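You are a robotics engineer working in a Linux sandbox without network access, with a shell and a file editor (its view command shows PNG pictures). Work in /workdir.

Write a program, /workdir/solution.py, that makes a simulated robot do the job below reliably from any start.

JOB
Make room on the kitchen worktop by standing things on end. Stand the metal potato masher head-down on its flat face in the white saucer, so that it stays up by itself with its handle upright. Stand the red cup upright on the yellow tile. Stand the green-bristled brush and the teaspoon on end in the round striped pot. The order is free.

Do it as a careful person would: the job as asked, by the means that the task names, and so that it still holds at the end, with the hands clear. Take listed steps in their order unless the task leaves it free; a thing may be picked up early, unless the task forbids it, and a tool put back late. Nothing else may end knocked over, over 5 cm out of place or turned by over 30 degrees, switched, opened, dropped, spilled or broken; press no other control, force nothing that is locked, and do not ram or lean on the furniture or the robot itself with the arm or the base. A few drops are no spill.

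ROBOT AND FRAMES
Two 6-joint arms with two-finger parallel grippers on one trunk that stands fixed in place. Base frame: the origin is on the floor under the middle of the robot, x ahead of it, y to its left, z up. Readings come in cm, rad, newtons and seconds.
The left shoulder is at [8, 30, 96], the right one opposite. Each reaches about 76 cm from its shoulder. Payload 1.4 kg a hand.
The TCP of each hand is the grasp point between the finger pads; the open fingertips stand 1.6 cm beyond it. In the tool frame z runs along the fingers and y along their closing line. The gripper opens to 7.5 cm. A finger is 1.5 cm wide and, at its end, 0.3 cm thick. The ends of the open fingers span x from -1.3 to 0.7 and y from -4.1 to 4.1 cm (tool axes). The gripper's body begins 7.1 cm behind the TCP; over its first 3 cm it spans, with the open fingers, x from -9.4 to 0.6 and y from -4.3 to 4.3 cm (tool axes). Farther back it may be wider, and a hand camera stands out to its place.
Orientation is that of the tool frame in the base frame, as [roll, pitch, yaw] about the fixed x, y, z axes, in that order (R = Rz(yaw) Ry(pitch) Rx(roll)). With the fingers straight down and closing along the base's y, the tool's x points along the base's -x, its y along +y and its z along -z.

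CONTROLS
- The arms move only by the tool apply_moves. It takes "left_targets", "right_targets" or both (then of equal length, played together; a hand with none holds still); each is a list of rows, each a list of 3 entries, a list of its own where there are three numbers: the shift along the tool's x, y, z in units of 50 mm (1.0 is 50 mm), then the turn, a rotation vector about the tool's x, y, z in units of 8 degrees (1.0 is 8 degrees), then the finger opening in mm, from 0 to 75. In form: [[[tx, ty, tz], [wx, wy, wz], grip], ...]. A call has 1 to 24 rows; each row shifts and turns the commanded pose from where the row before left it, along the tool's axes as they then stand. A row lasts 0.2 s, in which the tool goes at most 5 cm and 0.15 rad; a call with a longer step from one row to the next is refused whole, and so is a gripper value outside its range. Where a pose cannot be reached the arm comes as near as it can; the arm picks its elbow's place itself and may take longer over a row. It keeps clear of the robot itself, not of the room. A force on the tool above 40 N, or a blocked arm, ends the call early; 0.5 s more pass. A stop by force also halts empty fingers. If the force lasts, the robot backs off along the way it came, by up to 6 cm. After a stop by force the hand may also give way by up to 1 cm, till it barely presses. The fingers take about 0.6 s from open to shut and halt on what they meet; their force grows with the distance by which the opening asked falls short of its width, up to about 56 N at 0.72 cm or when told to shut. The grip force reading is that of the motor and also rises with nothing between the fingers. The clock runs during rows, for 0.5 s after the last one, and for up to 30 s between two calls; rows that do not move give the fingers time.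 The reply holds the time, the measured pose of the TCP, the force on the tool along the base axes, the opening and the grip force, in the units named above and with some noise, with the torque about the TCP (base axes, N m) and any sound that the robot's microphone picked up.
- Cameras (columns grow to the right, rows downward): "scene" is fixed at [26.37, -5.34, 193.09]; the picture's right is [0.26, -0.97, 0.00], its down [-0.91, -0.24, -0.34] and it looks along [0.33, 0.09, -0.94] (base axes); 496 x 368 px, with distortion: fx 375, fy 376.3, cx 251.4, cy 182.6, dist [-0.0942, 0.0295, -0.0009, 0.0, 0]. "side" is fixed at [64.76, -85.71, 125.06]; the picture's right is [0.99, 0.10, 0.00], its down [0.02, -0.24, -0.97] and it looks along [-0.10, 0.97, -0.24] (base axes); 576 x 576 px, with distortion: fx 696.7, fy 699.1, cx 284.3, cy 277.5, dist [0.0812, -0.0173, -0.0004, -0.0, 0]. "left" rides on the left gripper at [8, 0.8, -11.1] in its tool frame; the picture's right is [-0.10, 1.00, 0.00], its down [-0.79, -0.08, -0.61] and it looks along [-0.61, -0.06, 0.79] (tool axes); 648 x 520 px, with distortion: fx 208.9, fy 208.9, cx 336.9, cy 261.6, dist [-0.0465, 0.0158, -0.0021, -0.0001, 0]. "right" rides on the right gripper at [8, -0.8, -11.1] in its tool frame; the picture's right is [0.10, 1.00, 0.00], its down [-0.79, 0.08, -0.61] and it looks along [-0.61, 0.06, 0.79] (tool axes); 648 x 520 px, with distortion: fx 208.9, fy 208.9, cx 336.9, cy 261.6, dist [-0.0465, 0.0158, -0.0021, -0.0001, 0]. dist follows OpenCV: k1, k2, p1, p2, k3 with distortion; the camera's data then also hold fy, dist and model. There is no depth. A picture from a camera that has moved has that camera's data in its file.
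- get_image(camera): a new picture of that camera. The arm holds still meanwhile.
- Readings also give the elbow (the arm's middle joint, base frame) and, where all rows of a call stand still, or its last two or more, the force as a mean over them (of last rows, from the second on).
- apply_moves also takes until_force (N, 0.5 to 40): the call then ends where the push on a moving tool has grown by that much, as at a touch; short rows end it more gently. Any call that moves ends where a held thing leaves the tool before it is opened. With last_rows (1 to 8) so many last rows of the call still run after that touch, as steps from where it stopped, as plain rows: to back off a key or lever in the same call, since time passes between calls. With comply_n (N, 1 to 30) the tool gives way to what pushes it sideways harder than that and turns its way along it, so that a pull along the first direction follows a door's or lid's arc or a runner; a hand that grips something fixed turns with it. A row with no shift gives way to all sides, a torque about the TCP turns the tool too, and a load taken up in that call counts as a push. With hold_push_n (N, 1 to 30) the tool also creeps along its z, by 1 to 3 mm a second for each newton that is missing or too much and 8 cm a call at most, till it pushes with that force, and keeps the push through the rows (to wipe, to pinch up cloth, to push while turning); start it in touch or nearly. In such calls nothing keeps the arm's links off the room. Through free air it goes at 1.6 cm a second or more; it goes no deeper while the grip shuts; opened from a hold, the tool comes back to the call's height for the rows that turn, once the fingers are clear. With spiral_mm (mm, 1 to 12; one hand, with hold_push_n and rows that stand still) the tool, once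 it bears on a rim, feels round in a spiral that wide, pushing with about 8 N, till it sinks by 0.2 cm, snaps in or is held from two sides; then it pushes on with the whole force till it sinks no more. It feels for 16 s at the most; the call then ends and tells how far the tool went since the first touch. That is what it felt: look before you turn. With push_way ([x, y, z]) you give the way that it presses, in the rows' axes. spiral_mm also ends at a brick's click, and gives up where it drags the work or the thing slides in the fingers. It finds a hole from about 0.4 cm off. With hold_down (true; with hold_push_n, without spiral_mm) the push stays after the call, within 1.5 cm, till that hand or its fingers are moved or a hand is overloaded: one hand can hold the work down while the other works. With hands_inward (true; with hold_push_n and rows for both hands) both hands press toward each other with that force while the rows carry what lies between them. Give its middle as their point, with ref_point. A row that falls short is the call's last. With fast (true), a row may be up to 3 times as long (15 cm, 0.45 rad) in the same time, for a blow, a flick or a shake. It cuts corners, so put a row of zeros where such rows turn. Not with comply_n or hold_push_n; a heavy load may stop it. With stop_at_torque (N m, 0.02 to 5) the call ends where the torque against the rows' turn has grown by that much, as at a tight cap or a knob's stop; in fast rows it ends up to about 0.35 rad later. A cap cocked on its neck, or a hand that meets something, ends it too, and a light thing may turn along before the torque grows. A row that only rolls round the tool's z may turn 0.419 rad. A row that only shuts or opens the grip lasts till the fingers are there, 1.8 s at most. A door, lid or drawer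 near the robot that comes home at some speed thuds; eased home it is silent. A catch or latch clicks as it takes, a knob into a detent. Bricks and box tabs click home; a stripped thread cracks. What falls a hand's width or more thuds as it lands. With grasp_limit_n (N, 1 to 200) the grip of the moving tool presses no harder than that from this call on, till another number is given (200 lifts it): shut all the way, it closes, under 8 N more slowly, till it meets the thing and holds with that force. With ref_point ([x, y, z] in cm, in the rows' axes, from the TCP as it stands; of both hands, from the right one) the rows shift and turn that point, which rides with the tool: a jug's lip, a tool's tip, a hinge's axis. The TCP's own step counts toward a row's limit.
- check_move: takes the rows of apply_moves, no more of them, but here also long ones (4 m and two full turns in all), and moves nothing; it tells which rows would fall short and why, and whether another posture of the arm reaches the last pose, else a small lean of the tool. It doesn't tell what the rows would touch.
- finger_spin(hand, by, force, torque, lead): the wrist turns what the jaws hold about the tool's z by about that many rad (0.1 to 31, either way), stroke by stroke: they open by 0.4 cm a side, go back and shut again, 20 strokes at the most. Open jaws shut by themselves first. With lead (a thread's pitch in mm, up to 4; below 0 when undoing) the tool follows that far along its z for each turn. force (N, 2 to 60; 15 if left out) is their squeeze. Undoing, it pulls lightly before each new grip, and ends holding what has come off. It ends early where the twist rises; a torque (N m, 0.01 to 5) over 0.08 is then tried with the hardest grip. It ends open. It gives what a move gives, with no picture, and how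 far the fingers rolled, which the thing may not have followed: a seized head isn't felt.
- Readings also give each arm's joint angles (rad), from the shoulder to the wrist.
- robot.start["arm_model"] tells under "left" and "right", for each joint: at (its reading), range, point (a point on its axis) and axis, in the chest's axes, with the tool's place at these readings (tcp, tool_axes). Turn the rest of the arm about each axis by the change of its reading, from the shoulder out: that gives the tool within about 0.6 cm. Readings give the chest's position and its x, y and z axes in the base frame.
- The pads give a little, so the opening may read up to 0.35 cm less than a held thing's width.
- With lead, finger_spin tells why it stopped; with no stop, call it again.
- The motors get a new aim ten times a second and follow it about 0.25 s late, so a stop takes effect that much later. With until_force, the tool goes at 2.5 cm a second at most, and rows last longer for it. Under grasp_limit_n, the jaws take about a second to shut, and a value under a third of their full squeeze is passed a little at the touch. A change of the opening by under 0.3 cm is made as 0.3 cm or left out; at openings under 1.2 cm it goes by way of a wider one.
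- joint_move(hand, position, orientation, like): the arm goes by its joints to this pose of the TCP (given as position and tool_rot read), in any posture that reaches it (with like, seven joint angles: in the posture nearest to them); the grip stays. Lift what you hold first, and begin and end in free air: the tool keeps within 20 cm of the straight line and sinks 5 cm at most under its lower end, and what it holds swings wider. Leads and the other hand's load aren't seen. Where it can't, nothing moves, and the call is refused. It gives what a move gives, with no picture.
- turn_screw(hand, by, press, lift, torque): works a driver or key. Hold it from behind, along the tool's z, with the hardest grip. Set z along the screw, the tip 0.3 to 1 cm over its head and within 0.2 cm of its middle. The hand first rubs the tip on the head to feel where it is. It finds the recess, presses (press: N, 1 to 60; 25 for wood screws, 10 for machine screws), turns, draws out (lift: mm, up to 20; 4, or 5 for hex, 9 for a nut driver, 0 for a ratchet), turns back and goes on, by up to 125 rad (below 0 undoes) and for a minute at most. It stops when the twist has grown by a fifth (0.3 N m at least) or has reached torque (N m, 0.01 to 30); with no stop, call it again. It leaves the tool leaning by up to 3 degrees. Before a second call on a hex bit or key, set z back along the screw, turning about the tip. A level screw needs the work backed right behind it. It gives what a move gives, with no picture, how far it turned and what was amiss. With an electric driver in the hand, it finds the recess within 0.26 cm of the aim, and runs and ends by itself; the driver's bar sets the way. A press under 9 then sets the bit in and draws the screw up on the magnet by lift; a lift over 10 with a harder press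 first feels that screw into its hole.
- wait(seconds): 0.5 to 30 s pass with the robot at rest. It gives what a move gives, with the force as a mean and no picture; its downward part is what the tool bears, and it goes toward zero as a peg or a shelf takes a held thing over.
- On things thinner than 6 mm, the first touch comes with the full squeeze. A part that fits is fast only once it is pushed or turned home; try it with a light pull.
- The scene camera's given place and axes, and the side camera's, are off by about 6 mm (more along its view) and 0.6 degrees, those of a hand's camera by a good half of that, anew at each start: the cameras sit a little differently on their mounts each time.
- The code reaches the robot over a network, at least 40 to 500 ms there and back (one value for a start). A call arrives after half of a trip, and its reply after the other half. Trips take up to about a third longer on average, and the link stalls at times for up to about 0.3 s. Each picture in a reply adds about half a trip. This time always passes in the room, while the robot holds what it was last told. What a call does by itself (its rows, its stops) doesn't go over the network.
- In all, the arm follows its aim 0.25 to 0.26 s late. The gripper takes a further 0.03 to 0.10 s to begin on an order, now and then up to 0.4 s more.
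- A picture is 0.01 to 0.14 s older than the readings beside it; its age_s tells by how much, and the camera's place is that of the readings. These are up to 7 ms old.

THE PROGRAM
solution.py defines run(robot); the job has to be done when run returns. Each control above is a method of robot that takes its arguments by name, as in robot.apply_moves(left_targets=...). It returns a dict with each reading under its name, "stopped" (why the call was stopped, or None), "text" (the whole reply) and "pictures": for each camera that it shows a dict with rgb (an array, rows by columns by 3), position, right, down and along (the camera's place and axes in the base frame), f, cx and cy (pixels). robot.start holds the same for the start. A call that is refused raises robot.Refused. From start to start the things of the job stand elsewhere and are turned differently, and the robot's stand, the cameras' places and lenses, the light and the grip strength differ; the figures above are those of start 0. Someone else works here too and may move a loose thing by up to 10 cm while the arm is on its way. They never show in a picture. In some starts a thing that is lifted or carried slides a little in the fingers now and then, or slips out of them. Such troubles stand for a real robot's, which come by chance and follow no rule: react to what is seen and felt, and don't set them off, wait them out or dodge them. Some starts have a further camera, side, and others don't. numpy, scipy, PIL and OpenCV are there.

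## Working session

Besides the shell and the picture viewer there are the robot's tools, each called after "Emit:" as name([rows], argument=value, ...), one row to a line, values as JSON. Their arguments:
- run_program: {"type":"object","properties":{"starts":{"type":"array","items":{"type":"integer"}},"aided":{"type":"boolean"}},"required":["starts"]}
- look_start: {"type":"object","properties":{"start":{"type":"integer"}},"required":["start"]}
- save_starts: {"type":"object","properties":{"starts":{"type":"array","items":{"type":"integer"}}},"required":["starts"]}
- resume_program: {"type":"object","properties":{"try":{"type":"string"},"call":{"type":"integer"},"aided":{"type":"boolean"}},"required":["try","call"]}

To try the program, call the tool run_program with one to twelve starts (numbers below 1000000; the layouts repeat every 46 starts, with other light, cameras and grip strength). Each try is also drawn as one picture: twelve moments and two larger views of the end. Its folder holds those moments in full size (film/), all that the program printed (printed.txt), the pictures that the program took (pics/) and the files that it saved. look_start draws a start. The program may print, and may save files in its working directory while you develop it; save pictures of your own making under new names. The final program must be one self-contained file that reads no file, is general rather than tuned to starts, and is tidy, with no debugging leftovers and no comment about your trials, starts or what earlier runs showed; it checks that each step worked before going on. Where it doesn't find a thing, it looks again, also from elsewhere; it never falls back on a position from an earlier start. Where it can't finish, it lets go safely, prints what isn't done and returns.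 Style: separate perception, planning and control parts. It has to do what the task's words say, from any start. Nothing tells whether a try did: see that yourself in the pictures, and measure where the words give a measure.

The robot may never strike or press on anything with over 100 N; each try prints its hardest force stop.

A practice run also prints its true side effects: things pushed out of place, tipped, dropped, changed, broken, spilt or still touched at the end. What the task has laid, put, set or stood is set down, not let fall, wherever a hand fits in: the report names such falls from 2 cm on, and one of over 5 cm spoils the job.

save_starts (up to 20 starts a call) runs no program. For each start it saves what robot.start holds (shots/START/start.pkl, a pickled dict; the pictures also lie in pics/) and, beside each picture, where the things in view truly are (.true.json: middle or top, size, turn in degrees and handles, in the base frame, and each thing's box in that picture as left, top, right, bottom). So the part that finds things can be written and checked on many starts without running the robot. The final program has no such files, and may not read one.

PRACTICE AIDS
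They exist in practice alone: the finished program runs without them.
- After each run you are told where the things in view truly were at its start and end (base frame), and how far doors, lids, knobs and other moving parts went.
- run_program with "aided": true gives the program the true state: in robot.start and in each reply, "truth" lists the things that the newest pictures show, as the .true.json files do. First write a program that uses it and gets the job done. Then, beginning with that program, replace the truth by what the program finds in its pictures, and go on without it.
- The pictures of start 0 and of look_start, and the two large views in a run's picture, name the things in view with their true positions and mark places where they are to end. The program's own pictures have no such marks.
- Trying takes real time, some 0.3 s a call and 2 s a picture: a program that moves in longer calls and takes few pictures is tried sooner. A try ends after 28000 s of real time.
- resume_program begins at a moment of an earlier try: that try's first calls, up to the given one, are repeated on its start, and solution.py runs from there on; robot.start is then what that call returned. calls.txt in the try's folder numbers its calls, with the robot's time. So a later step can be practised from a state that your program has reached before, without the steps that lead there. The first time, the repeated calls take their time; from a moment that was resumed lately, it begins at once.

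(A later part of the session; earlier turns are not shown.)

```bash
cd /workdir; cat src/p7*.py
```

```text
# ======================================================================
# Planning: free space, routes and viewpoints
# ======================================================================

class Space:
    """Where one arm can go, as things stand."""

    FAR = 1e3
    # Boxes around the fixed kitchen, from the hob's front knob: the worktop, the hob, its
    # knobs and grates, what stands along the wall, the boiler, the tap and the side counter.
    KITCHEN = np.array([((-14.7, -FAR, -FAR), (FAR, FAR, 0)), ((-7.3, -5.3, -FAR), (FAR, FAR, 0.8)),
                        ((-1.8, -1.8, -FAR), (FAR, 1.8, 3.6)), ((-5, 7, -FAR), (FAR, FAR, 6)),
                        ((30, -FAR, -FAR), (FAR, FAR, FAR)), ((8, -FAR, 43), (FAR, FAR, FAR)),
                        ((16, -FAR, -FAR), (FAR, -86, FAR)), ((-FAR, -FAR, -FAR), (FAR, -101, FAR))])
    TRUNK = np.array([((-FAR, -FAR, -FAR), (12, FAR, 99))])
    UNSEEN = np.array([((28, -FAR, -FAR), (FAR, FAR, 104)), ((48, -FAR, -FAR), (FAR, FAR, FAR)),
                       ((-FAR, -FAR, -FAR), (FAR, -62, FAR))])
    PADDING = np.where(np.arange(len(Body.RADII)) < len(Body.RADII) + Body.FINGERS.start, 0.8, 0)
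    BRUSH_IN_POT = np.array([((-8, -8, 9), (8, 8, 22))])
    MARGIN, STEP = 3.0, 1.5

    def __init__(self, eyes, hand, other_balls=None):
        world = eyes.world
        self.eyes, self.hand, self.arm = eyes, hand, eyes.calibration.arms[hand]
        self.things = [thing for thing in world.standing() if not thing.stowed]
        self.load = next((thing for thing in world.loose if thing.hand == hand), None)
        self.other = eyes.balls(opposite(hand)) if other_balls is None else other_balls
        boxes = [self.TRUNK]
        if world.hob.pose is not None:
            boxes.append(self.KITCHEN + origin(world.hob.pose))
        if any(thing.pose is None for thing in (world.hob, world.masher, world.pot)):
            boxes.append(self.UNSEEN)
        if world.brush.stowed:
            boxes.append(self.BRUSH_IN_POT + origin(world.pot.pose))
        self.boxes = np.concatenate(boxes)
        self.random = np.random.default_rng(0)

    def room(self, points, ignore=()):
        """Distance from points to the nearest obstacle, the other arm included."""
        flat = points.reshape(-1, 3).astype(np.float32)
        axes = np.ascontiguousarray(flat.T)
        gaps = np.full(len(flat), self.FAR, np.float32)
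        for low, high in self.boxes[..., None].astype(np.float32):
            gaps = np.minimum(gaps, np.maximum(low - axes, axes - high).max(0))

        def near(cloud, reach):
            low, high = np.float32([cloud.min(0) - reach, cloud.max(0) + reach])[..., None]
            return np.flatnonzero(((axes > low) & (axes < high)).all(0))

        for thing in self.things:
            if thing not in ignore:
                some = near(thing.points(), 9)
                local = apply(inverse(thing.pose).astype(np.float32), flat[some])
                gaps[some] = np.minimum(gaps[some], thing.shape.distance(local))
        some = near(self.other, 14)
        radii = np.resize(Body.RADII, len(self.other)) + 2
        gaps[some] = np.minimum(gaps[some], (cdist(flat[some], self.other) - radii).min(1))
        return gaps.reshape(points.shape[:-1])

    def clearance(self, q, opening, load=None, ignore=()):
        """Least gap around the arm, and around the points of a load in its tool frame."""
        links = self.arm.links(q)
        gaps = self.room(Body.centres(links, opening), ignore) - Body.RADII - self.PADDING
        if load is not None:
            gaps = np.concatenate([gaps, self.room(apply(links[-1], load), ignore)], -1)
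        return np.where(self.arm.leeway(q) > -0.02, gaps.min(-1), -self.FAR)

    def _free(self, start, goal, opening, load, margin):
        """Whether a straight path in joint space keeps a margin, which may narrow toward its ends."""
        path = subdivide(start, goal, lambda q: Body.centres(self.arm.links(q), opening), self.STEP)
        gaps = self.clearance(path, opening, load)
        steps = np.arange(len(path))
        wanted = np.minimum(gaps[0] + 0.05 * steps, gaps[-1] + 0.05 * steps[::-1]) - 0.3
        return np.all(gaps >= np.minimum(wanted, margin))

    def _escapes(self, q):
        """Postures with the tool raised, or drawn back toward the shoulder."""
        tool = self.arm.tool(q)
        inward = unit((self.arm.base - origin(tool)) * (1, 1, 0))
        back, up = grid((0, 6, 13), (0, 4, 9, 16))
        tools = shift(back[1:, None] * inward + up[1:, None] * UP) @ tool
        return np.clip(self.arm.joints(tools), self.arm.LOW + 0.02, self.arm.HIGH - 0.02)

    def route(self, start, goal, opening):
        """Corners of a short free path in joint space, or None.

        Stops are scattered around the straight path. Those that can be reached from either end
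        are collected, the nearest first, until two of them can be joined.
        """
        load = None if self.load is None else apply(self.load.grasp, self.load.shape.hull)
        if self._free(start, goal, opening, load, self.MARGIN):
            return [goal]
        shares, scales = self.random.uniform((0, 0.05), (1, 0.8), (1000, 2)).T[..., None]
        stops = start + shares * (goal - start) + scales * self.random.normal(size=(1000, 6))
        stops = stops[self.arm.leeway(stops) > 0.05]
        stops = stops[self.clearance(stops, opening, load) > self.MARGIN]
        weights = np.array([2, 2, 1.5, 1, 1, 0.5])
        stops = stops[np.argsort(cdist(stops * weights, np.array([start, goal]) * weights).sum(1))]
        escapes = np.stack([self._escapes(start), self._escapes(goal)], 1).reshape(-1, 6)
        escapes = escapes[self.clearance(escapes, opening, load) > self.MARGIN / 2]
        stops = np.concatenate([stops[:6], escapes, stops[6:40], stops[40::6]])
        for margin in (self.MARGIN, self.MARGIN / 2.5):
            trees = [[start]], [[goal]]
            for stop in stops:
                links = [next((branch for branch in tree[:6]
                               if self._free(branch[-1], stop, opening, load, margin)), None)
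                         for tree in trees]
                if links[0] and links[1]:
                    return links[0][1:] + [stop] + links[1][::-1]
                for tree, link in zip(trees, links):
                    if link:
                        tree.insert(1, link + [stop])
        return None

    def viewpoints(self, points, direction, screens, unlike=()):
        """Postures whose camera sees the points, best first.

        Good ones are close, lie in the direction from the points and differ from those in unlike.
        """
        q, tools = self.eyes.postures[self.hand]
        cameras = tools @ self.eyes.calibration.mount(self.hand)
        lens = self.eyes.lenses[self.hand]
        clear = cv2.erode(np.float32(~lens.hidden), np.ones((25, 25)), borderValue=0)
        shown = sample(clear, lens.pixels(apply(inverse(cameras), points))) > 0.5
        q, cameras, shown = (a[shown.mean(1) > 0.6] for a in (q, cameras, shown))
        eye = origin(cameras)[:, None]
        rays = unit(points - eye)
        own = Body.centres(self.arm.links(q), 7.5)[:, Body.LINKS]
        shown &= ~overlaps(rays, own - eye, Body.RADII[Body.LINKS] + 0.5)
        shown &= ~overlaps(rays, self.other - eye, np.resize(Body.RADII, len(self.other)) + 0.3)
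        for centre, radius in screens:
            shown &= in_sight(points - eye, (centre - eye), radius)
        toward = eye[:, 0] - points.mean(0)
        cost = np.maximum(np.linalg.norm(toward, axis=1), 20) * (2 - unit(toward) @ unit(direction))
        cost += 120 * (1 - shown.mean(1)) + 2 * np.abs(q - self.eyes.motion.joints[self.hand]).max(1)
        for earlier in unlike:
            cost += 40 * np.exp(-np.sum((q - earlier) ** 2, 1) / 1.5)
        q = q[np.argsort(cost)[:1500]]
        return q[self.clearance(q, 7.5) > self.MARGIN]


# ======================================================================
# Planning: grasps and placements
# ======================================================================

APPROACH, LIFT, RETREAT = 7.0, 3.0, 6.0


@dataclass
class Hold:
    """Ways to grip a thing, with the width that the fingers must pass and a cost.

    tools are the tool's poses in the thing's frame before the fingers shut, seated after.
    Holds of one kind end up seated alike.
    """
    tools: np.ndarray
    seated: np.ndarray
    width: np.ndarray
    cost: np.ndarray
    kind: np.ndarray

    def __getitem__(self, index):
        return Hold(*(values[index] for values in vars(self).values()))

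    def cheapest(self):
        """The cheapest possible hold of each kind."""
        order = ranked(self.cost)
        return self[order[np.sort(np.unique(self.kind[order], return_index=True)[1])]]


def ranked(cost):
    """The numbers of the finite costs, lowest first."""
    return np.argsort(cost)[:np.isfinite(cost).sum()]


def strain(arm, q):
    """A cost that grows toward the joints' ends, and is infinite beyond them."""
    leeway = arm.leeway(q)
    return np.where(leeway > 0.02, 1.5 * np.clip(1 - leeway / 0.3, 0, 1) ** 2, np.inf)


def crowding(gap, least):
    """A cost that grows as a gap narrows, and is infinite below the least."""
    return np.where(gap >= least, 2 * np.clip(1 - (gap - least) / 1.2, 0, 1) ** 2, np.inf)


def spread_for(width):
    """The opening with which the fingers pass over a width."""
    return np.minimum(width + 2.0, 7.5)


def pinches(thing, places, closings, slants, depth=0.0):
    """Holds at places (x, y, z, width, cost), from all round each closing direction.

    closings turn the closing line from the thing's y about its z. slants (a pose and a cost
    each) set the hand askew, which the fingers straighten out as they shut. The place comes to
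    lie depth beyond the TCP, or as much more as the worktop demands.
    """
    places = np.array(places, float)
    skews, skew_costs = map(np.array, zip(*slants))
    p, closing, angle, s = grid(range(len(places)), np.array(closings) * DEG,
                                np.arange(0, 360, 5) * DEG, range(len(slants)))
    aimed = turn("z", closing) @ turn("y", angle)
    tools = shift(places[p, :3]) @ skews[s] @ aimed
    height, down, aslant = (thing.pose @ tools)[:, 2, [3, 2, 1]].T * np.c_[[1, -1, 1]]
    tip_z, tip_radius = Body.FINGER[0, 1:]
    missing = WORKTOP + tip_radius + np.abs(aslant) * places[p, 3] / 2 - height
    depths = np.maximum(depth, tip_z + missing / np.maximum(down, 0.1))
    back = shift(0, 0, -depths)
    hold = Hold(tools @ back, shift(places[p, :3]) @ aimed @ back, places[p, 3],
                places[p, 4] + skew_costs[s], np.arange(len(p)) // len(slants))
    return hold[(depths < 1.5) & (down > -0.1)]


def holds(world, thing):
    """All ways to grip a thing as it lies or stands now."""
    if thing is world.cup:
        return pinches(thing, [(0, 0, 3.8, 6.3, 0), (0, 0, 4.5, 6.3, 0.2), (0, 0, 5.1, 6.4, 0.8)],
                       range(0, 360, 15), [(np.eye(4), 0)], 0.2)
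    if thing is world.masher:
        edgewise = abs(thing.pose[2, 1]) > 0.7
        places = [(0, 0, z, 2.0, abs(z - 16) / 10) for z in np.arange(11, 23, 1.5)]
        return pinches(thing, places, (90, 270) if edgewise else (0, 180),
                       [(turn("z", a * DEG), (a / 25) ** 2) for a in range(-30, 31, 6)])
    slants = [(turn("z", a * DEG) @ turn("x", b * DEG), (a / 12) ** 2 + (b / 8) ** 2)
              for a in (-16, -8, 0, 8, 16) for b in (-14, -7, 0, 7, 14)]
    if thing is world.brush:
        places = [(x, 0, 0.55, 1.9, 0) for x in (-7, -5, -4, -3, -1, 1)]
        places += [(2.2, 0, 0.55, 2.3, 0), (3.6, 0, 0.55, 3.4, 0.3), (5.2, 0, 0.55, 3.4, 0.5)]
    else:
        places = [(-5.5, 0, 0.18, 0.7, 0.8), (-4.7, 0, 0.27, 0.7, 0.3), (-4, 0, 0.35, 0.7, 0),
                  (-3.2, 0, 0.5, 0.7, 0), (-2.4, 0, 0.63, 0.7, 0), (0, 0, 1.0, 0.45, 0.5),
                  (4.8, 0, 1.0, 2.9, 2)]
    return pinches(thing, places, (0, 180), slants)


def pick_costs(space, thing, poses, hold):
    """What it costs an arm to approach, grip and lift a thing at poses, one for each hold."""
    tools = poses @ hold.tools
    stops = [tools @ shift(0, 0, -back) for back in (0, 2.5, APPROACH)] + [shift(LIFT * UP) @ tools]
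    q = space.arm.joints(np.stack(stops, 1))
    cost = strain(space.arm, q).max(1)
    for width in np.unique(hold.width[np.isfinite(cost)]):
        some = np.flatnonzero((hold.width == width) & np.isfinite(cost))
        opening = spread_for(width)
        into_thing = hold.tools[some] @ inverse(tools[some])
        balls = apply(into_thing[:, None], Body.centres(space.arm.links(q[some, :2]), opening))
        to_thing = thing.shape.distance(balls) - Body.RADII - space.PADDING
        # Judged a little higher too, since the fingertips may touch the worktop.
        raised = space.arm.joints(shift(0.9 * UP) @ tools[some])
        cost[some] += crowding(space.clearance(raised, opening, ignore=[thing]), 0.3)
        cost[some] += crowding(space.clearance(q[some, 0], opening, ignore=[thing]), -0.6) / 10
        cost[some] += crowding(space.clearance(q[some, 2], 7.5, ignore=[thing]), 1.0) / 2
        cost[some] += crowding(to_thing.min((1, 2)), 0.1) / 2
    return cost


@dataclass
class Berth:
    """Where a thing is to stand on a base. It comes in from above, and is checked at some stops.

    At the end it is pressed down a little. stances are its upright poses, with costs. Each of the
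    variants is an offset and a lean along the hand's heading, a height to let go at, and a cost.
    """
    base: Thing
    floor: float
    stops: tuple
    press: float
    stances: list
    variants: np.ndarray

    @property
    def centre(self):
        return origin(self.base.pose) + self.floor * UP

    def placements(self, thing, hold):
        """Tool poses that set a thing down here: the holds' numbers, the poses and the costs."""
        numbers, tools, costs = [], [], []
        heading, variant = grid(np.arange(-100, 101, 8) * DEG, range(len(self.variants)))
        aside, lean, height, cost = self.variants[variant].T
        for stance, stance_cost in self.stances:
            points = apply(stance, thing.shape.hull)
            foot = points[points[:, 2] < points[:, 2].min() + 0.5]
            low, high = foot.min(0), foot.max(0)
            held = shift(-np.r_[(low + high)[:2] / 2, low[2]]) @ stance @ hold.seated
            forward = held[:, :3, 2] * (1, 1, 0) - 0.01 * held[:, :3, 0]
            facing_ahead = turn("z", -np.arctan2(forward[:, 1], forward[:, 0]))
            raised = height + np.abs(np.sin(lean)) * (high - low)[:2].min() / 2
            spots = shift(self.centre) @ turn("z", heading) @ shift(aside, 0, raised) @ turn("y", lean)
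            fitting = np.flatnonzero(held[:, 2, 2] < 0.2)
            tools.append((spots @ (facing_ahead @ held)[fitting, None]).reshape(-1, 4, 4))
            numbers.append(np.repeat(fitting, len(spots)))
            costs.append(np.tile(cost + stance_cost, len(fitting)))
        return np.concatenate(numbers), np.concatenate(tools), np.concatenate(costs)


def berth(world, thing):
    """Where the job wants a thing."""
    upright = [(np.eye(4), 0)]
    if thing is world.masher:
        return Berth(world.saucer, world.SAUCER_FLOOR, (6.0, 2.0), 0.4, upright, np.zeros((1, 4)))
    if thing is world.cup:
        aside, lean = grid((0, -1, -1.8), np.array([0, -6, -12]) * DEG)
        return Berth(world.tile, world.TILE_TOP, (LIFT,), 1.3, upright,
                     np.c_[aside, lean, 0 * lean, aside ** 2 + 15 * np.abs(lean)])
    # The spoon is to lean away from the hand, which leaves the near side to the brush.
    ends, best_aside, best_lean = ((0, 1), 0.7, 6 * DEG) if thing is world.spoon else ((1.5, 0), -0.7, 0)
    stances = [(turn("y", side * 90 * DEG), cost) for side, cost in zip((1, -1), ends)]
    aside, lean, height = grid((-0.7, 0, 0.7), np.array([-6, 0, 6]) * DEG, (0.2, 0.8, 1.4))
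    cost = np.abs(aside - best_aside) + 5 * np.abs(lean - best_lean) + 1.5 * height
    return Berth(world.pot, world.POT_FLOOR, (world.POT_RIM + 1.5, world.POT_RIM - 4), 0, stances,
                 np.c_[aside, lean, height, cost])


@dataclass
class Layby:
    """Poses on the bare worktop, with costs, in which a thing may be laid down for a new grip."""
    poses: np.ndarray
    costs: np.ndarray
    base, centre, stops, press = None, WORKTOP * UP, (LIFT,), 0.4

    def placements(self, thing, hold):
        numbers, spots = grid(np.arange(len(hold.cost)), np.arange(len(self.poses)))
        return numbers, self.poses[spots] @ hold.seated[numbers], self.costs[spots]


def best_placements(space, thing, place, hold, near=None):
    """The holds with which an arm can set a thing down, cheapest first, and their tool poses."""
    found = []
    for some in batches(len(hold.cost), 30):
        numbers, tools, cost = place.placements(thing, hold[some])
        q = space.arm.joints(tools)
        cost = cost + hold.cost[some[numbers]] + 0.3 * np.abs(q[:, 4:]).sum(1) + strain(space.arm, q)
        if near is not None:
            cost += 2 * np.abs(q - near).max(1)
        best = ranked(cost)[:3000]
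        found.append((some[numbers[best]], tools[best], cost[best]))
    numbers, tools, cost = map(np.concatenate, zip(*found))
    opening = spread_for(np.median(hold.width)) if len(hold.width) else 0

    def along(some, rises, least):
        """The cost of the way in and out for some placements."""
        path = shift(rises[:, None] * UP) @ tools[some, None]
        q = space.arm.joints(np.concatenate([path, tools[some, None] @ shift(0, 0, -RETREAT)], 1))
        points = apply(path @ inverse(hold.seated[numbers[some], None]), thing.shape.hull[:20])
        points[..., 2] = np.maximum(points[..., 2], place.centre[2] + 1.5)
        gaps = space.clearance(q, opening, ignore=[thing]).min(1)
        return (strain(space.arm, q).max(1) + crowding(gaps, least)
                + crowding(space.room(points, ignore=[thing]).min((1, 2)), 0.2))

    total = np.full(len(cost), np.inf)
    hopeful = ranked(cost)[:12000]
    lift = 0.9 * (place.base is None)
    for some in (hopeful[run] for run in batches(len(hopeful), 500)):
        if len(some) and cost[some[0]] < total.min() + 1.5:
            total[some] = cost[some] + along(some, np.array([lift]), 0.3)
    some = ranked(total)[:700]
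    total = cost[some] + along(some, np.linspace(lift, place.stops[0], int(place.stops[0] // 3) + 1), 0.3)
    order = ranked(total)
    order = order[np.sort(np.unique(numbers[some[order]], return_index=True)[1])]
    return replace(hold[numbers[some[order]]], cost=total[order]), tools[some[order]]


@dataclass
class Plan:
    """One hand takes a thing with a hold and sets it down at a place."""
    hand: str
    hold: Hold
    place: object


class Planner:
    """Chooses hand and hold for a thing. It may go by way of a layby, for a better grip."""

    DETOUR = 2.5

    def __init__(self, eyes, rests):
        self.eyes, self.world, self.rests = eyes, eyes.world, rests
        self.random = np.random.default_rng(0)

    def _spaces(self):
        """Each arm's free space while the other one rests."""
        arms = self.eyes.calibration.arms
        return [Space(self.eyes, hand, Body.centres(arms[other].links(self.rests[other]), 7.5))
                for hand, other in zip(HANDS, HANDS[::-1])]

    def _free_poses(self, thing, rest, count):
        """Poses on the bare worktop that leave room around a thing."""
        low, high = self.world.bare()
        places = self.random.uniform(low, high, (count, 2))
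        poses = shift(*places.T, WORKTOP) @ turn("z", self.random.uniform(-np.pi, np.pi, count)) @ rest
        points = apply(poses, thing.shape.hull)
        free = ((points[..., :2] > low + 2.5) & (points[..., :2] < high - 2.5)).all((1, 2))
        for other in self.world.standing():
            if other is not thing:
                free &= other.shape.distance(apply(inverse(other.pose), points)).min(1) > 2.5
        return poses[free]

    def _layby(self, thing, hold, spaces):
        """The poses from which a thing can best be taken to its berth."""
        poses = self._free_poses(thing, thing.nearest_rest(), 4000)
        costs = np.full(len(poses), np.inf)
        for space in spaces:
            good = best_placements(space, thing, berth(self.world, thing), hold.cheapest())[0][:25]
            for n, cost in enumerate(good.cost):
                picks = pick_costs(space, thing, poses, good[np.full(len(poses), n)])
                costs = np.minimum(costs, picks + cost)
        best = ranked(costs)[:60]
        return Layby(poses[best], costs[best] + self.DETOUR)

    def anywhere(self, thing):
        """A layby for a held thing that can't go where it should."""
        poses = [self._free_poses(thing, rest, 2000) for rest in thing.shape.rests]
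        return Layby(np.concatenate(poses), 5.0 * (np.arange(sum(map(len, poses))) >= len(poses[0])))

    def plans(self, thing, may_detour):
        """Plans for a thing, cheapest first."""
        hold, spaces = holds(self.world, thing), self._spaces()
        picks = [replace(hold, cost=hold.cost + pick_costs(space, thing, thing.pose, hold)).cheapest()
                 for space in spaces]

        def toward(place):
            found = [best_placements(space, thing, place, pick)[0] for space, pick in zip(spaces, picks)]
            return [Plan(hand, good[n], place) for hand, good in zip(HANDS, found)
                    for n in range(len(good.cost))]

        plans = toward(berth(self.world, thing))
        if not plans or may_detour and min(plan.hold.cost for plan in plans) > 2 * self.DETOUR:
            plans += toward(self._layby(thing, hold, spaces))
        return sorted(plans, key=lambda plan: plan.hold.cost)
```

```bash
cd /workdir; cat src/p8*.py src/p9*.py; cat dev/logger.py
```

```text
# ======================================================================
# Control: moving the arms and the fingers
# ======================================================================

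class Motion:
    """Moves the arms, in terms of their joint readings, and works the fingers.

    aim and opening are what is commanded, joints and width what is read. The joints trail
    their command by their friction; sense is the way in which each one last went.
    """

    ROWS, ROW_LIMITS = 24, (4.5, 0.14)
    FRICTION, REVERSAL, MOST_LAG = np.array([2.5, 9, 5, 4.5, 3, 3]) / 1000, 0.006, 0.06

    def __init__(self, robot):
        self.robot = robot
        self.arms = {hand: Arm(hand) for hand in HANDS}
        self.joints, self.width = {}, {}
        self.aim = self._read(robot.start)
        self.opening = {hand: 7.5 for hand in HANDS}
        self.sense = {hand: np.zeros(6) for hand in HANDS}

    def _read(self, reply):
        poses = {}
        for hand in HANDS:
            poses[hand] = shift(reply[hand + "_position"])
            poses[hand][:3, :3] = Rotation.from_euler("xyz", reply[hand + "_tool_rot"]).as_matrix()
            self.joints[hand] = self.arms[hand].joints(poses[hand])
            self.width[hand] = reply[hand + "_grip_width"]
        return poses

    def _play(self, hand, poses, openings):
        """One call, with a row for each pose."""
        steps = unscrew(inverse(np.concatenate([[self.aim[hand]], poses[:-1]])) @ poses)
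        rows = [[(step[:3] / 5).tolist(), (step[3:] / (8 * DEG)).tolist(), 10 * float(opening)]
                for step, opening in zip(steps, np.broadcast_to(openings, len(steps)))]
        try:
            reply = self.robot.apply_moves(**{hand + "_targets": rows})
        except self.robot.Refused as refusal:
            raise Setback(f"a move was refused: {refusal}") from refusal
        read = self._read(reply)
        note("move", hand, poses[-1], rows[-1][2], reply)
        self.opening[hand] = rows[-1][2] / 10
        self.aim[hand] = read[hand] if reply["stopped"] else poses[-1]
        if reply["stopped"]:
            self.sense[hand] = np.zeros(6)
            raise Setback(f"the {hand} arm was stopped: {reply['stopped']}")

    def _commands(self, hand, path):
        """What to command so that the joints follow a dense path from where they are."""
        arm, senses = self.arms[hand], [self.sense[hand]]
        for step in np.diff([self.joints[hand], *path], axis=0):
            senses.append(np.clip(senses[-1] + step / self.REVERSAL, -1, 1))
        self.sense[hand] = senses[-1]
        aimed = arm.joints(self.aim[hand])
        lag = np.clip(aimed - self.joints[hand], -self.MOST_LAG, self.MOST_LAG)
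        commands = path + lag + self.FRICTION * (np.array(senses[1:]) - senses[0])
        return np.clip([aimed, *commands], arm.LOW, arm.HIGH)

    def follow(self, hand, path, pace):
        """Go along a dense path of postures, easing in and out."""
        commands = self._commands(hand, path)
        poses = self.arms[hand].tool(commands)
        steps = np.linalg.norm(unscrew(inverse(poses[:-1]) @ poses[1:]).reshape(-1, 2, 3), axis=2)
        marks = np.r_[0, np.cumsum(np.max(steps / self.ROW_LIMITS, axis=1) / pace + 1e-6)]
        calls = int(marks[-1] // (self.ROWS - 3)) + 1
        rows = np.arange(int(marks[-1] / calls) + 3)
        shares = np.cumsum(np.minimum(3, 1 + np.minimum(rows, rows[::-1])))
        for call in range(calls):
            at = marks[-1] * (call + shares / shares[-1]) / calls
            postures = np.stack([np.interp(at, marks, joint) for joint in commands.T], 1)
            self._play(hand, self.arms[hand].tool(postures), self.opening[hand])

    def travel(self, hand, corners, pace=1.0):
        """Go straight in joint space from corner to corner."""
        for corner in corners:
            self.follow(hand, np.linspace(self.joints[hand], corner, 41)[1:], pace)

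    def miss(self, hand, q):
        return offset(*self.arms[hand].tool([q, self.joints[hand]]))

    def rests_at(self, hand, q):
        """Whether an arm, found at these joint readings, has stood still since its last ones."""
        still = self.miss(hand, q) < 0.35
        if not still:
            self.joints[hand] = q
        return still

    def holds_something(self, hand):
        return self.opening[hand] == 0 and self.width[hand] > 0.1

    def _fingers(self, hand, openings):
        self._play(hand, np.tile(self.aim[hand], (len(openings), 1, 1)), openings)

    def grip(self, hand, width):
        """Close in slowly on something about so wide, then squeeze."""
        closing = np.arange(self.opening[hand], max(width, 1.2) - 0.3, -0.5)[1:]
        self._fingers(hand, [*closing, 0, 0])

    def release(self, hand, opening):
        """Ease the squeeze, then open slowly."""
        first = min(max(self.width[hand], 0.9) + 0.3, opening)
        self._fingers(hand, [*np.arange(first, opening - 0.3, 0.6), opening, opening])


class Handler:
    """Picks things up and sets them down, watching as it goes."""

    PACE_WITH_LOAD, PACE_NEAR = 0.6, 0.25
    CLOSE, BLOCKED = 0.25, 1.3

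    def __init__(self, motion, eyes):
        self.motion, self.eyes, self.world = motion, eyes, eyes.world
        self.rests = {hand: arm.joints(tool_pose([30, 47 * arm.side, 113], 35 * DEG * arm.side, 45 * DEG))
                      for hand, arm in motion.arms.items()}

    def arm(self, hand):
        return self.eyes.calibration.arms[hand]

    def go(self, hand, q):
        """Travel along a free route. An empty hand opens on the way."""
        space = Space(self.eyes, hand)
        if not space.load:
            self.motion.opening[hand] = 7.5
        route = space.route(self.motion.joints[hand], q, self.motion.width[hand] if space.load else 7.5)
        if route is None:
            raise Setback(f"no free way for the {hand} arm")
        self.motion.travel(hand, route, self.PACE_WITH_LOAD if space.load else 1.0)

    def rest(self, hand):
        if self.motion.miss(hand, self.rests[hand]) > 3:
            self.go(hand, self.rests[hand])

    def glide(self, hand, goal, corrections=0):
        """Move the tool straight to a pose; gives how far it stays off."""
        start = self.eyes.tool(hand)
        shares = np.linspace(0, 1, 21)[1:, None]
        path = self.arm(hand).joints(start @ screw(shares * unscrew(inverse(start) @ goal)))
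        if offset(start, goal) > self.CLOSE:
            self.motion.follow(hand, path, self.PACE_NEAR)
        for _ in range(corrections):
            if self.CLOSE < self.motion.miss(hand, path[-1]) < 2 * self.BLOCKED:
                self.motion.follow(hand, path[-1:], self.PACE_NEAR)
        return offset(self.eyes.tool(hand), goal)

    def reach(self, hand, goal, corrections=1):
        if self.glide(hand, goal, corrections) > self.BLOCKED:
            raise Setback(f"the {hand} hand does not get to where it should")

    def watch(self, hand, points, direction, screens=(), keep_off=None, unlike=()):
        """Bring a hand's camera to where it sees the points; false if there is no way."""
        space = Space(self.eyes, hand, keep_off)
        for q in space.viewpoints(points, direction, screens, unlike)[:4]:
            with contextlib.suppress(Setback):
                self.go(hand, q)
                return True
        return False

    def _sight(self, thing, planned, cameras):
        """Look at a thing that is about to be gripped."""
        self.eyes.look(cameras, thing)
        if thing.lost or thing.moved(planned) > 1.2:
            raise Setback(f"the {thing.name} is not where it was")

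    def pick(self, hand, thing, hold):
        planned, opening = thing.pose, spread_for(hold.width)
        self.rest(opposite(hand))
        self.go(hand, self.arm(hand).joints(planned @ hold.tools @ shift(0, 0, -APPROACH)))
        self._sight(thing, planned, [hand, "scene"])
        self.motion.opening[hand] = opening
        try:
            self.reach(hand, thing.pose @ hold.tools @ shift(0, 0, -2.5))
            self._sight(thing, planned, [hand])
            self.reach(hand, thing.pose @ hold.tools, 2)
            self.motion.grip(hand, hold.width)
            note("gripped", thing.name, hand, self.motion.width[hand], self.eyes.tool(hand), inverse(hold.seated))
            if not self.motion.holds_something(hand) or self.motion.width[hand] > opening - 0.4:
                raise Setback(f"the fingers did not close on the {thing.name}")
        except Setback:
            self.back_off(hand, opening)
            raise
        along, _, deeper = origin(inverse(self.eyes.tool(hand)) @ thing.pose @ hold.tools)
        thing.hand, thing.grasp = hand, shift(along, 0, deeper) @ inverse(hold.seated)
        self.glide(hand, shift(LIFT * UP) @ self.eyes.tool(hand), 1)

    def back_off(self, hand, opening):
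        """Open the fingers and draw them back along themselves."""
        self.motion.release(hand, opening)
        self.glide(hand, self.eyes.tool(hand) @ shift(0, 0, -RETREAT))

    def placement(self, thing, place):
        """The tool pose with which to set the held thing down, or None."""
        hand, other = thing.hand, opposite(thing.hand)
        seated = inverse(thing.grasp)[None]
        hold = Hold(seated, seated, np.array([self.motion.width[hand]]), np.zeros(1), np.zeros(1))
        rest = Body.centres(self.arm(other).links(self.rests[other]), 7.5)
        tools = best_placements(Space(self.eyes, hand, rest), thing, place, hold,
                                self.motion.joints[hand])[1]
        return tools[0] if len(tools) else None

    def _watch_placing(self, thing, down, heights):
        """Bring the free hand's camera to see a placing from the side."""
        hand, other = thing.hand, opposite(thing.hand)
        path = np.array([shift(height * UP) @ down for height in heights]
                        + [down, down @ shift(0, 0, -RETREAT)])
        balls = Body.centres(self.arm(hand).links(self.arm(hand).joints(path)), 3.0)
        points = apply(path[:-1] @ thing.grasp, thing.shape.hull[:10]).reshape(-1, 3)
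        side = unit(np.cross(down[:3, 2], UP) + 0.01 * Y)
        side *= np.sign(side @ (self.arm(other).base - origin(down)))
        self.watch(other, points[self.world.above_rim(points)], side + 0.5 * UP,
                   self.world.screens(thing), balls.reshape(-1, 3))

    def _check_placing(self, thing, place, cameras, measure):
        """Look at a held thing and at its base."""
        if not self.motion.holds_something(thing.hand):
            raise Setback(f"the {thing.name} is no longer in the hand")
        views = self.eyes.look(cameras, place.base)
        if measure:
            self.world.follow_grasp(thing, views, self.eyes.tool(thing.hand))
        if place.base and place.base.lost:
            raise Setback(f"the {place.base.name} is not where it was")

    def put(self, thing, place, down):
        """Carry a thing to a place and set it down there, with the tool at about the pose down."""
        hand, other = thing.hand, opposite(thing.hand)
        stance = shift(-place.centre) @ down @ thing.grasp
        hover = shift(place.stops[0] * UP) @ down
        if offset(self.eyes.tool(hand), hover) > 5:
            self.rest(other)
        self.go(hand, self.arm(hand).joints(hover))
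        measure = thing is not self.world.cup
        if measure:
            self._watch_placing(thing, down, place.stops)
        aim = down
        try:
            for n, height in enumerate(place.stops):
                if n:
                    self.reach(hand, shift(height * UP) @ aim)
                self._check_placing(thing, place, [other] * measure + [hand] + ["scene"] * (n == 0),
                                    measure)
                aim = shift(place.centre) @ stance @ inverse(thing.grasp)
                if offset(aim, down) > 2.2:
                    raise Setback(f"the {thing.name} or its place has shifted")
                self.reach(hand, shift(height * UP) @ aim)
        except Setback:
            if self.motion.holds_something(hand):
                tool = self.eyes.tool(hand)
                self.glide(hand, shift(max(hover[2, 3] - tool[2, 3], 0) * UP) @ tool)
            raise
        self.glide(hand, shift(-place.press * UP) @ aim, place.press == 0)
        self.let_go(thing, place.base)

    def let_go(self, thing, base):
        hand = thing.hand
        thing.pose = self.eyes.tool(hand) @ thing.grasp
        note("release", thing.name, thing.pose)
        self.world.set_down(thing, base)
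        self.back_off(hand, spread_for(max(self.motion.width[hand], 0.7)))


# ======================================================================
# The job
# ======================================================================

class Job:
    """Surveys the worktop, then stands each thing in its place until all are seen there."""

    ATTEMPTS, SEARCHES = 10, 8
    # For each look of the survey: the middle of a patch of worktop, and the way to the camera.
    SURVEY = (((60, 15), (-1, 1, 1)), ((45, 15), (-0.3, 0, 1)), ((65, -5), (-1, 0, 0.5)),
              ((50, 0), (-1, -0.5, 1)), ((75, 10), (-1, 0, 0.3)))

    def __init__(self, robot):
        self.motion = Motion(robot)
        self.eyes = Eyes(robot, self.motion)
        self.world = self.eyes.world
        self.handler = Handler(self.motion, self.eyes)
        self.planner = Planner(self.eyes, self.handler.rests)
        self.things = [self.world.masher, self.world.cup, self.world.spoon, self.world.brush]
        self.visited = {hand: [] for hand in HANDS}
        self.attempts, self.searches = collections.Counter(), collections.Counter()
        self.random = np.random.default_rng(0)

    def view_from(self, hand, centre, direction):
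        """Take a hand to a new viewpoint on a patch of the worktop."""
        patch = ring(12, WORKTOP, 8)[0] + [*centre, 0]
        if self.handler.watch(hand, patch, direction, unlike=self.visited[hand]):
            self.visited[hand].append(self.motion.joints[hand])

    def survey(self):
        for hand, arm in self.motion.arms.items():
            raised = tool_pose([29, 30 * arm.side, max(100, self.motion.aim[hand][2, 3])], 0, 0)
            self.motion.travel(hand, [arm.joints(raised), self.handler.rests[hand]])
        self.eyes.picture("scene")
        for hand, arm in self.motion.arms.items():
            mirror = np.array([1, arm.side, 1])
            self.eyes.picture(hand)
            for centre, direction in self.SURVEY:
                self.view_from(hand, centre * mirror[:2], direction * mirror)
                self.eyes.picture(hand)
            self.handler.rest(hand)
        self.eyes.calibrate()

    def seek(self, thing):
        """Look for a lost thing from more and more places."""
        while thing.lost:
            self.searches[thing] += 1
            if self.searches[thing] > self.SEARCHES:
                raise Setback(f"the {thing.name} is not to be found")
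            centre = self.random.uniform((45, -25), (70, 25))
            if thing.pose is not None and self.searches[thing] % 3:
                centre = thing.pose[:2, 3]
            free = [hand for hand in HANDS if not any(held.hand == hand for held in self.things)]
            hand = free[int(centre[1] + self.random.normal(0, 10) < 0) % len(free)]
            self.view_from(hand, centre, UP + self.random.normal(size=3) / 2)
            self.eyes.look([hand], thing)
            self.handler.rest(hand)
            if thing.lost:
                self.eyes.look(["scene"], thing)
        self.searches[thing] = 0

    def take(self, thing):
        """Pick a thing up; gives the place that the grip was chosen for."""
        plans = self.planner.plans(thing, may_detour=self.attempts[thing] < self.ATTEMPTS - 3)
        if not plans:
            self.attempts[thing] += self.ATTEMPTS // 2
            raise Setback(f"no way to take the {thing.name}")
        plan = plans[0]
        note("plan", thing.name, plan.hand, plan.hold, plan.place.base is not None)
        self.handler.pick(plan.hand, thing, plan.hold)
        return plan.place

    def put(self, thing, *places):
        """Set a held thing down at the first of the places that it can get to."""
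        for place in places:
            down = self.handler.placement(thing, place)
            if down is not None:
                return self.handler.put(thing, place, down)
        raise Setback(f"the {thing.name} can't be set down as it sits in the hand")

    def move(self, thing):
        """Take a thing to its berth, or to a layby from which it can get there."""
        goal = berth(self.world, thing)
        for needed in (self.world.hob, goal.base, thing):
            self.seek(needed)
        if self.world.in_place(thing):
            return
        hand = thing.hand
        place = goal if hand else self.take(thing)
        hand = thing.hand
        self.put(thing, place, self.planner.anywhere(thing))
        self.eyes.look([hand, opposite(hand), "scene"], thing, goal.base)

    def recover(self):
        """After a setback: see to a hand that has lost its load, clear the view and look anew."""
        for thing in self.things:
            if thing.hand and not self.motion.holds_something(thing.hand):
                hand = thing.hand
                thing.pose = self.eyes.tool(hand) @ thing.grasp
                self.world.drop(thing)
                with contextlib.suppress(Setback):
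                    self.handler.back_off(hand, 3.0)
                self.eyes.look([hand], thing)
        if not any(thing.hand for thing in self.things):
            self.park()

    def park(self):
        for hand in HANDS:
            with contextlib.suppress(Setback):
                self.handler.rest(hand)
        self.eyes.look(["scene"])

    def give_up(self, thing):
        """Get rid of a held thing safely."""
        for _ in range(3):
            if thing.hand:
                try:
                    self.put(thing, self.planner.anywhere(thing))
                except Setback:
                    self.recover()
        if thing.hand:
            tool = self.eyes.tool(thing.hand)
            height = thing.points(tool @ thing.grasp)[:, 2].min() - WORKTOP
            with contextlib.suppress(Setback):
                self.handler.glide(thing.hand, shift(-height * UP) @ tool)
            with contextlib.suppress(Setback):
                self.handler.let_go(thing, None)

    def due(self):
        """The things that are still to be moved, a held one first."""
        things = [thing for thing in self.things if not self.world.in_place(thing)
                  and self.attempts[thing] < self.ATTEMPTS and self.searches[thing] <= self.SEARCHES]
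        return sorted(things, key=lambda thing: not thing.hand)

    def run(self):
        self.survey()
        while self.due():
            thing = self.due()[0]
            self.attempts[thing] += 1
            try:
                self.move(thing)
            except Setback as setback:
                print(f"Setback: {setback}.")
                note("setback", str(setback))
                self.recover()
            if thing not in self.due():
                self.give_up(thing)
            if not self.due():
                self.park()
        undone = [thing.name for thing in self.things if not self.world.in_place(thing)]
        print("Not done: " + ", ".join(undone) if undone else "All four things stand in their places.")


def run(robot):
    Job(robot).run()


# ---- dev only
import pickle as _pk, time as _tm, traceback as _tb, resource as _rs, os as _os
_F=[open('log0.pkl','wb')]; _T0=_tm.time(); _CAP=750
class _Cap(BaseException): pass
def note(kind,*a):
    if kind=='picture':
        c,v,t=a; a=(c,dict(given=v.given,pose=v.pose,joints=v.joints,focal=v.focal,centre=v.centre,dist=v.dist,wood=v.wood,hidden=np.packbits(v.hidden),jpg=cv2.imencode('.png',v.rgb,[cv2.IMWRITE_PNG_COMPRESSION,1])[1]),t)
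    if kind=='move': a=a[:3]+({**{k:x for k,x in a[3].items() if k!='pictures'},'wall':_tm.time()-_T0},)
    if kind=='plan': a=a[:2]+(vars(a[2]),)+a[3:]
    if _F[-1].tell()>35e6: _F.append(open(f'log{len(_F)}.pkl','wb'))
    _pk.dump((kind,_tm.process_time(),a),_F[-1]); _F[-1].flush()
    if kind=='move' and (a[3]['time']>_CAP or _os.path.exists('/workdir/STOP')): raise _Cap
def run(robot):
    cv2.setNumThreads(1)
    j=Job(robot); C=j.eyes.calibration; adj=C.adjust
    def adjust(t):
        adj(t); note('cal',C.errors,[v.pose for v in C.views],len(C.matches),C.mounts)
    C.adjust=adjust
    try: j.run()
    except _Cap: print('CAP')
    finally: print('cpu',round(_tm.process_time()),'MB',_rs.getrusage(0).ru_maxrss//1024,'wall',round(_tm.time()-_T0))
```

```bash
cd /workdir/dev; cat ed.py; cat fake.py; cat lg.py; ls ../runs; du -sh ../runs/*
```

```text
def sub(f,a,b,n=1):
    f='/workdir/src/'+[x for x in __import__('os').listdir('/workdir/src') if x.startswith(f)][0]
    s=open(f).read(); assert s.count(a)>=1,(f,a); assert n==0 or s.count(a)==1,('many',f,a); open(f,'w').write(s.replace(a,b))
def between(f,a,b,new):
    f='/workdir/src/'+[x for x in __import__('os').listdir('/workdir/src') if x.startswith(f)][0]
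    s=open(f).read(); i=s.index(a); j=s.index(b,i) if b else len(s); open(f,'w').write(s[:i]+new+s[j:])
"""offline kinematic simulator: fake robot + eyes from truth.  fake.py "(layouts)" [v]"""
from data import *
import sol, io, contextlib
cv2.setNumThreads(1)
class Refused(Exception): pass
class FakeRobot:
    Refused=Refused
    def __init__(s,n,trouble=0):
        s.start=load(n); t=truth(n); s.rng=np.random.default_rng(n); s.trouble=trouble
        s.true={k:tpose(k,t[NAMES[k]]) for k in NAMES if NAMES[k] in t}
        s.arms={h:Arm(h) for h in HANDS}; s.aim={h:readpose(s.start,h) for h in HANDS}; s.q={h:s.arms[h].joints(s.aim[h]) for h in HANDS}
        s.w={h:7.5 for h in HANDS}; s.held={}; s.t=0; s.calls=0; s.pics=0; s.gap=(9,''); s.inpot=set()
    def apply_moves(s,**k):
        (key,rows),=k.items(); h=key.split('_')[0]; A=s.arms[h]; s.calls+=1; s.t+=.8; stop=None; Q=[]
        if len(rows)>24 or any(np.linalg.norm(r[0])>1 or np.linalg.norm(r[1])*8*DEG>.15 or not 0<=r[2]<=75 for r in rows): raise Refused('long')
        for t,w,g in rows:
            s.t+=.2; s.aim[h]=s.aim[h]@screw(np.r_[np.array(t)*5,np.array(w)*8*DEG]); c=A.joints(s.aim[h]); H=Motion.FRICTION*s.rng.uniform(.6,1.6,6)
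            s.q[h]=np.clip(s.q[h],c-H,c+H); T=A.tool(s.q[h]); Q.append(s.q[h])
            if h in s.held:
                k,G=s.held[h]; s.true[k]=T@G
                if g>0:
                    del s.held[h]; s.settle(k)
                elif s.rng.uniform()<s.trouble*.01 and s.true[k][2,3]>92.5:
                    if s.rng.uniform()<.5: del s.held[h]; s.settle(k,True); stop='left the tool'; s.w[h]=0; s.aim[h]=T; break
                    s.held[h]=k,screw(s.rng.normal(size=6)*[.7,0,.7,0,.12,0])@G
            elif g==0 and s.w[h]>0:
                k=min(('masher','cup','teaspoon','brush'),key=lambda k:SH[k].distance(apply(inverse(s.true[k]),origin(T))))
                if SH[k].distance(apply(inverse(s.true[k]),origin(T)))<(3.3 if k=='cup' else 1.8):
                    s.held[h]=k,inverse(s.plan.hold.seated); s.w[h]={'masher':.44,'cup':6.3,'teaspoon':.6,'brush':s.plan.hold.width}[k]
            if h not in s.held: s.w[h]=g/10
        if len(rows)>5 and s.job.world.hob.pose is not None or s.job.world.hob.pose is None: s.check(h,np.array(Q))
        r={'stopped':stop,'time':s.t}
        for h in HANDS:
            T=s.arms[h].tool(s.q[h]); r.update({h+'_position':origin(T),h+'_tool_rot':Rotation.from_matrix(T[:3,:3]).as_euler('xyz'),h+'_grip_width':s.w[h]})
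        return r
    def check(s,h,Q):
        sp=Space(s.job.eyes,h); sp.boxes=np.concatenate([Space.KITCHEN[1:]+origin(s.true['hob']),Space.TRUNK])
        sp.things=[Thing(SH[k],pose=P) for k,P in s.true.items() if k!='hob' and k not in s.inpot and not(h in s.held and s.held[h][0]==k) and k!=getattr(s,'target',0)]
        g=sp.clearance(Q,s.w[h]).min()
        if g<s.gap[0]: s.gap=(g,f'{h[0]}@{s.t:.0f}')
    def settle(s,k,slip=False):
        P=s.true[k]; low=apply(P,SH[k].hull); low=low[low[:,2].argmin()]
        if k in('teaspoon','brush') and np.linalg.norm(low[:2]-s.true['pot'][:2,3])<3: s.inpot.add(k); return
        R=SH[k].rests; r=R[np.argmax(R[:,2,:3]@P[2,:3])]
        if slip: r=R[s.rng.integers(len(R))]
        L=P@inverse(r); z=91+sum(t*(apart(L,s.true[b])<d) for b,d,t in(('tile',5,1.2),('saucer',3,.45)))
        s.true[k]=shift(*L[:2,3],z)@turn('z',np.arctan2(L[1,0],L[0,0]))@r
def simulate(n,trouble=0,verbose=False):
    R=FakeRobot(n,trouble); log=[]
    def note(kind,*a):
        if kind=='plan': R.plan=Plan(a[1],a[2],None); R.target=a[0]; log.append(f'{a[0][:3]}:{a[1][0]}{a[2].cost:.1f}{"" if a[3] else ">"}')
        if kind=='setback': log.append(f'[{R.t:.0f} {a[0][:44]}]')
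        if verbose and kind=='move': print(f'{R.t:.0f}',a[0][0],f1(origin(a[1])),a[2])
    sol.note=note; j=R.job=Job(R); W=j.world
    def see(cams=(),*w):
        R.pics+=len(cams)
        for th in [W.hob]+W.loose:
            if th.hand: th.pose=R.true[th.name]
            elif not th.stowed and th.name in R.true: th.pose,th.lost=R.true[th.name],False
        return []
    def pic(c): R.pics+=1
    def fg(th,v,tool): th.grasp=R.held[th.hand][1]
    j.eyes.picture=pic; j.eyes.calibrate=j.eyes.look=see; W.follow_grasp=fg
    t=time.process_time(); o=io.StringIO()
    with contextlib.redirect_stdout(sys.stdout if verbose else o): j.run()
    print(n,'OK' if 'All four' in o.getvalue() else 'FAIL',f'move {R.t:.0f}s calls {R.calls} pics {R.pics} cpu {time.process_time()-t:.0f} gap {R.gap[0]:.1f}{R.gap[1]}',' '.join(log),flush=True)
f1=lambda v,p=1:' '.join(f'{x:.{p}f}' for x in np.ravel(v))
if __name__=='__main__':
    for n in eval(sys.argv[1]): simulate(n,float(sys.argv[2]) if len(sys.argv)>2 else 0,len(sys.argv)>3)
    import resource; print('MB',resource.getrusage(0).ru_maxrss//1024)
from data import *
def events(run):
    d=f'/workdir/runs/{run}' if os.path.exists(f'/workdir/runs/{run}') else glob.glob(f'/workdir/runs/{run}*')[0]
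    for name in sorted(glob.glob(d+'/log*.pkl')):
        f=open(name,'rb')
        while True:
            try: yield pickle.load(f)
            except (EOFError,pickle.UnpicklingError): break
def mkview(c,d):
    v=View.__new__(View); v.camera=c; v.rgb=cv2.imdecode(d['jpg'],1); v.hidden=np.unpackbits(d['hidden'])[:v.rgb.size//3].reshape(v.rgb.shape[:2])>0
    for k in('given','pose','joints','focal','centre','dist','wood'): setattr(v,k,d[k])
    v.cache=None; v.slack=np.zeros(6); v.features=[]; return v
MID={'cup':np.array([1.95,0,3]),'masher':np.array([0,0,13.5]),'teaspoon':np.array([0,0,.7]),'brush':np.array([0,0,.6]),'pot':np.array([0,0,5.9]),'saucer':np.array([0,0,.8]),'tile':np.array([0,0,.6]),'hob':np.array([0,0,2])}
f1=lambda v,p=1:' '.join(f'{x:.{p}f}' for x in np.ravel(v))
def timeline(run,what='mpsfg',t0=0,t1=1e9):
    T={}; t=0; call=0; npic=-1; last={}; A={h:Arm(h) for h in HANDS}; arms=dict(A)
    for kind,cpu,a in events(run):
        o=None
        def err(name,P):
            if NAMES[name] not in T: return '?'
            e=T[NAMES[name]]; return f1(apply(P,MID[name])-e['centre'])+(f" y{(np.arctan2(P[1,0],P[0,0])/DEG-e['yaw']+180)%360-180:.0f}" if name not in('pot','saucer','hob') else '')
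        if kind=='move':
            h,aim,g,r=a; t=r['time']; call+=1; P=readpose(r,h); last[h]=P; tw=unscrew(inverse(P)@aim); Q=arms[h].tool(A[h].joints(P))
            if 'm' in what: o=f"#{call} {h[0]} {f1(origin(Q))} lag {f1(origin(aim)-origin(P))} {f1(tw[3:]/DEG)} g{g:.0f}/{r[h+'_grip_width']} F{f1(r[h+'_force'],0)} {r['stopped'] or ''}"
        elif kind=='cal': arms={h:Arm(h,a[0][Calibration.SPAN[h]][:12]) for h in HANDS}
        elif kind=='picture':
            npic+=1; call+=1; ch=''
            for e in a[2] or []:
                if e['name'] in NAMES.values() and 'centre' in e:
                    if e['name'] in T and np.abs(np.subtract(T[e['name']]['centre'],e['centre'])).max()>.25: ch+=f" {e['name'][-6:]}->{f1(e['centre'])} y{e['yaw']:.0f}"
                    T[e['name']]=e
            if 'p' in what or ch and 'c' in what: o=f"pic{npic} {a[0]}{ch}"
        elif kind in('search','follow'):
            if kind[0] in what: o=f"{kind} {a[0]} err {err(a[0],a[1])} q {f1(a[2:4],2)}"
        elif kind=='grasp':
            if 'g' in what: o=f"grasp {a[0]} err {err(a[0],a[1])} q {f1(a[2:4],2)} d {f1(a[4][:3])} {f1(a[4][3:]/DEG,0)} | was {err(a[0],a[5])} | kept {err(a[0],a[6])} | slid {err(a[0],a[7])} sc {f1(a[8:10])} tilt {np.arccos(abs(a[1][2,2 if a[0] in ('cup','masher') else 0]))/DEG:.0f}/{T.get(NAMES[a[0]],{}).get('tilt',0):.0f}"
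        elif kind=='mosaic': o=f"mosaic {[err('teaspoon',p) for p in a[0]]} {f1(a[1],2)}" if 's' in what else None
        elif kind=='plan': H=a[2]; o=f"PLAN {a[0]} {a[1]} cost {H['cost']:.1f} {'berth' if a[3] else 'layby'} tcp {f1(origin(H['tools']))} z {f1(H['tools'][:3,2],2)}"
        elif kind=='gripped': o=f"GRIPPED {a[0]} w{a[2]} err {err(a[0],a[3]@a[4])}"
        elif kind=='release': o=f"RELEASE {a[0]} at {f1(origin(a[1]))}"
        elif kind=='fingers': o=f"fingers {a[0]} {f1(origin(a[1]),2)} q {f1(a[2:],2)}" if 's' in what else None
        else: o=f"{kind.upper()} {a}"
        if o and t0<=t<=t1: print(f'{t:.0f} {o}')

def survey(run,upto=None):
    """views up to the first calibration (or picture number), with calibrated poses, and truth"""
    V=[]; T={}
    for kind,cpu,a in events(run):
        if kind=='picture':
            v=mkview(a[0],a[1]); V.append(v)
            for e in a[2] or []:
                if 'centre' in e: T[e['name']]=e
            v.T=dict(T)
        if kind=='cal':
            for v,p in zip(V,a[1]): v.pose=p
            if upto is None or len(V)>upto: return V,T,a
    return V,T,None
if __name__=='__main__': timeline(sys.argv[1],sys.argv[2],*map(float,sys.argv[3:]))
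004_start2
005_start13
005_start3
005_start7
006_start10
006_start9
007_start0
008_start12
008_start18
008_start3
008_start5
009_start0
009_start1
009_start11
009_start4
009_start6
009_start8
010_start6
32M	../runs/004_start2
63M	../runs/005_start13
62M	../runs/005_start3
62M	../runs/005_start7
1.9M	../runs/006_start10
1.8M	../runs/006_start9
21M	../runs/007_start0
1.7M	../runs/008_start12
1.6M	../runs/008_start18
1.6M	../runs/008_start3
1.7M	../runs/008_start5
28M	../runs/009_start0
29M	../runs/009_start1
29M	../runs/009_start11
39M	../runs/009_start4
31M	../runs/009_start6
30M	../runs/009_start8
4.6M	../runs/010_start6
```

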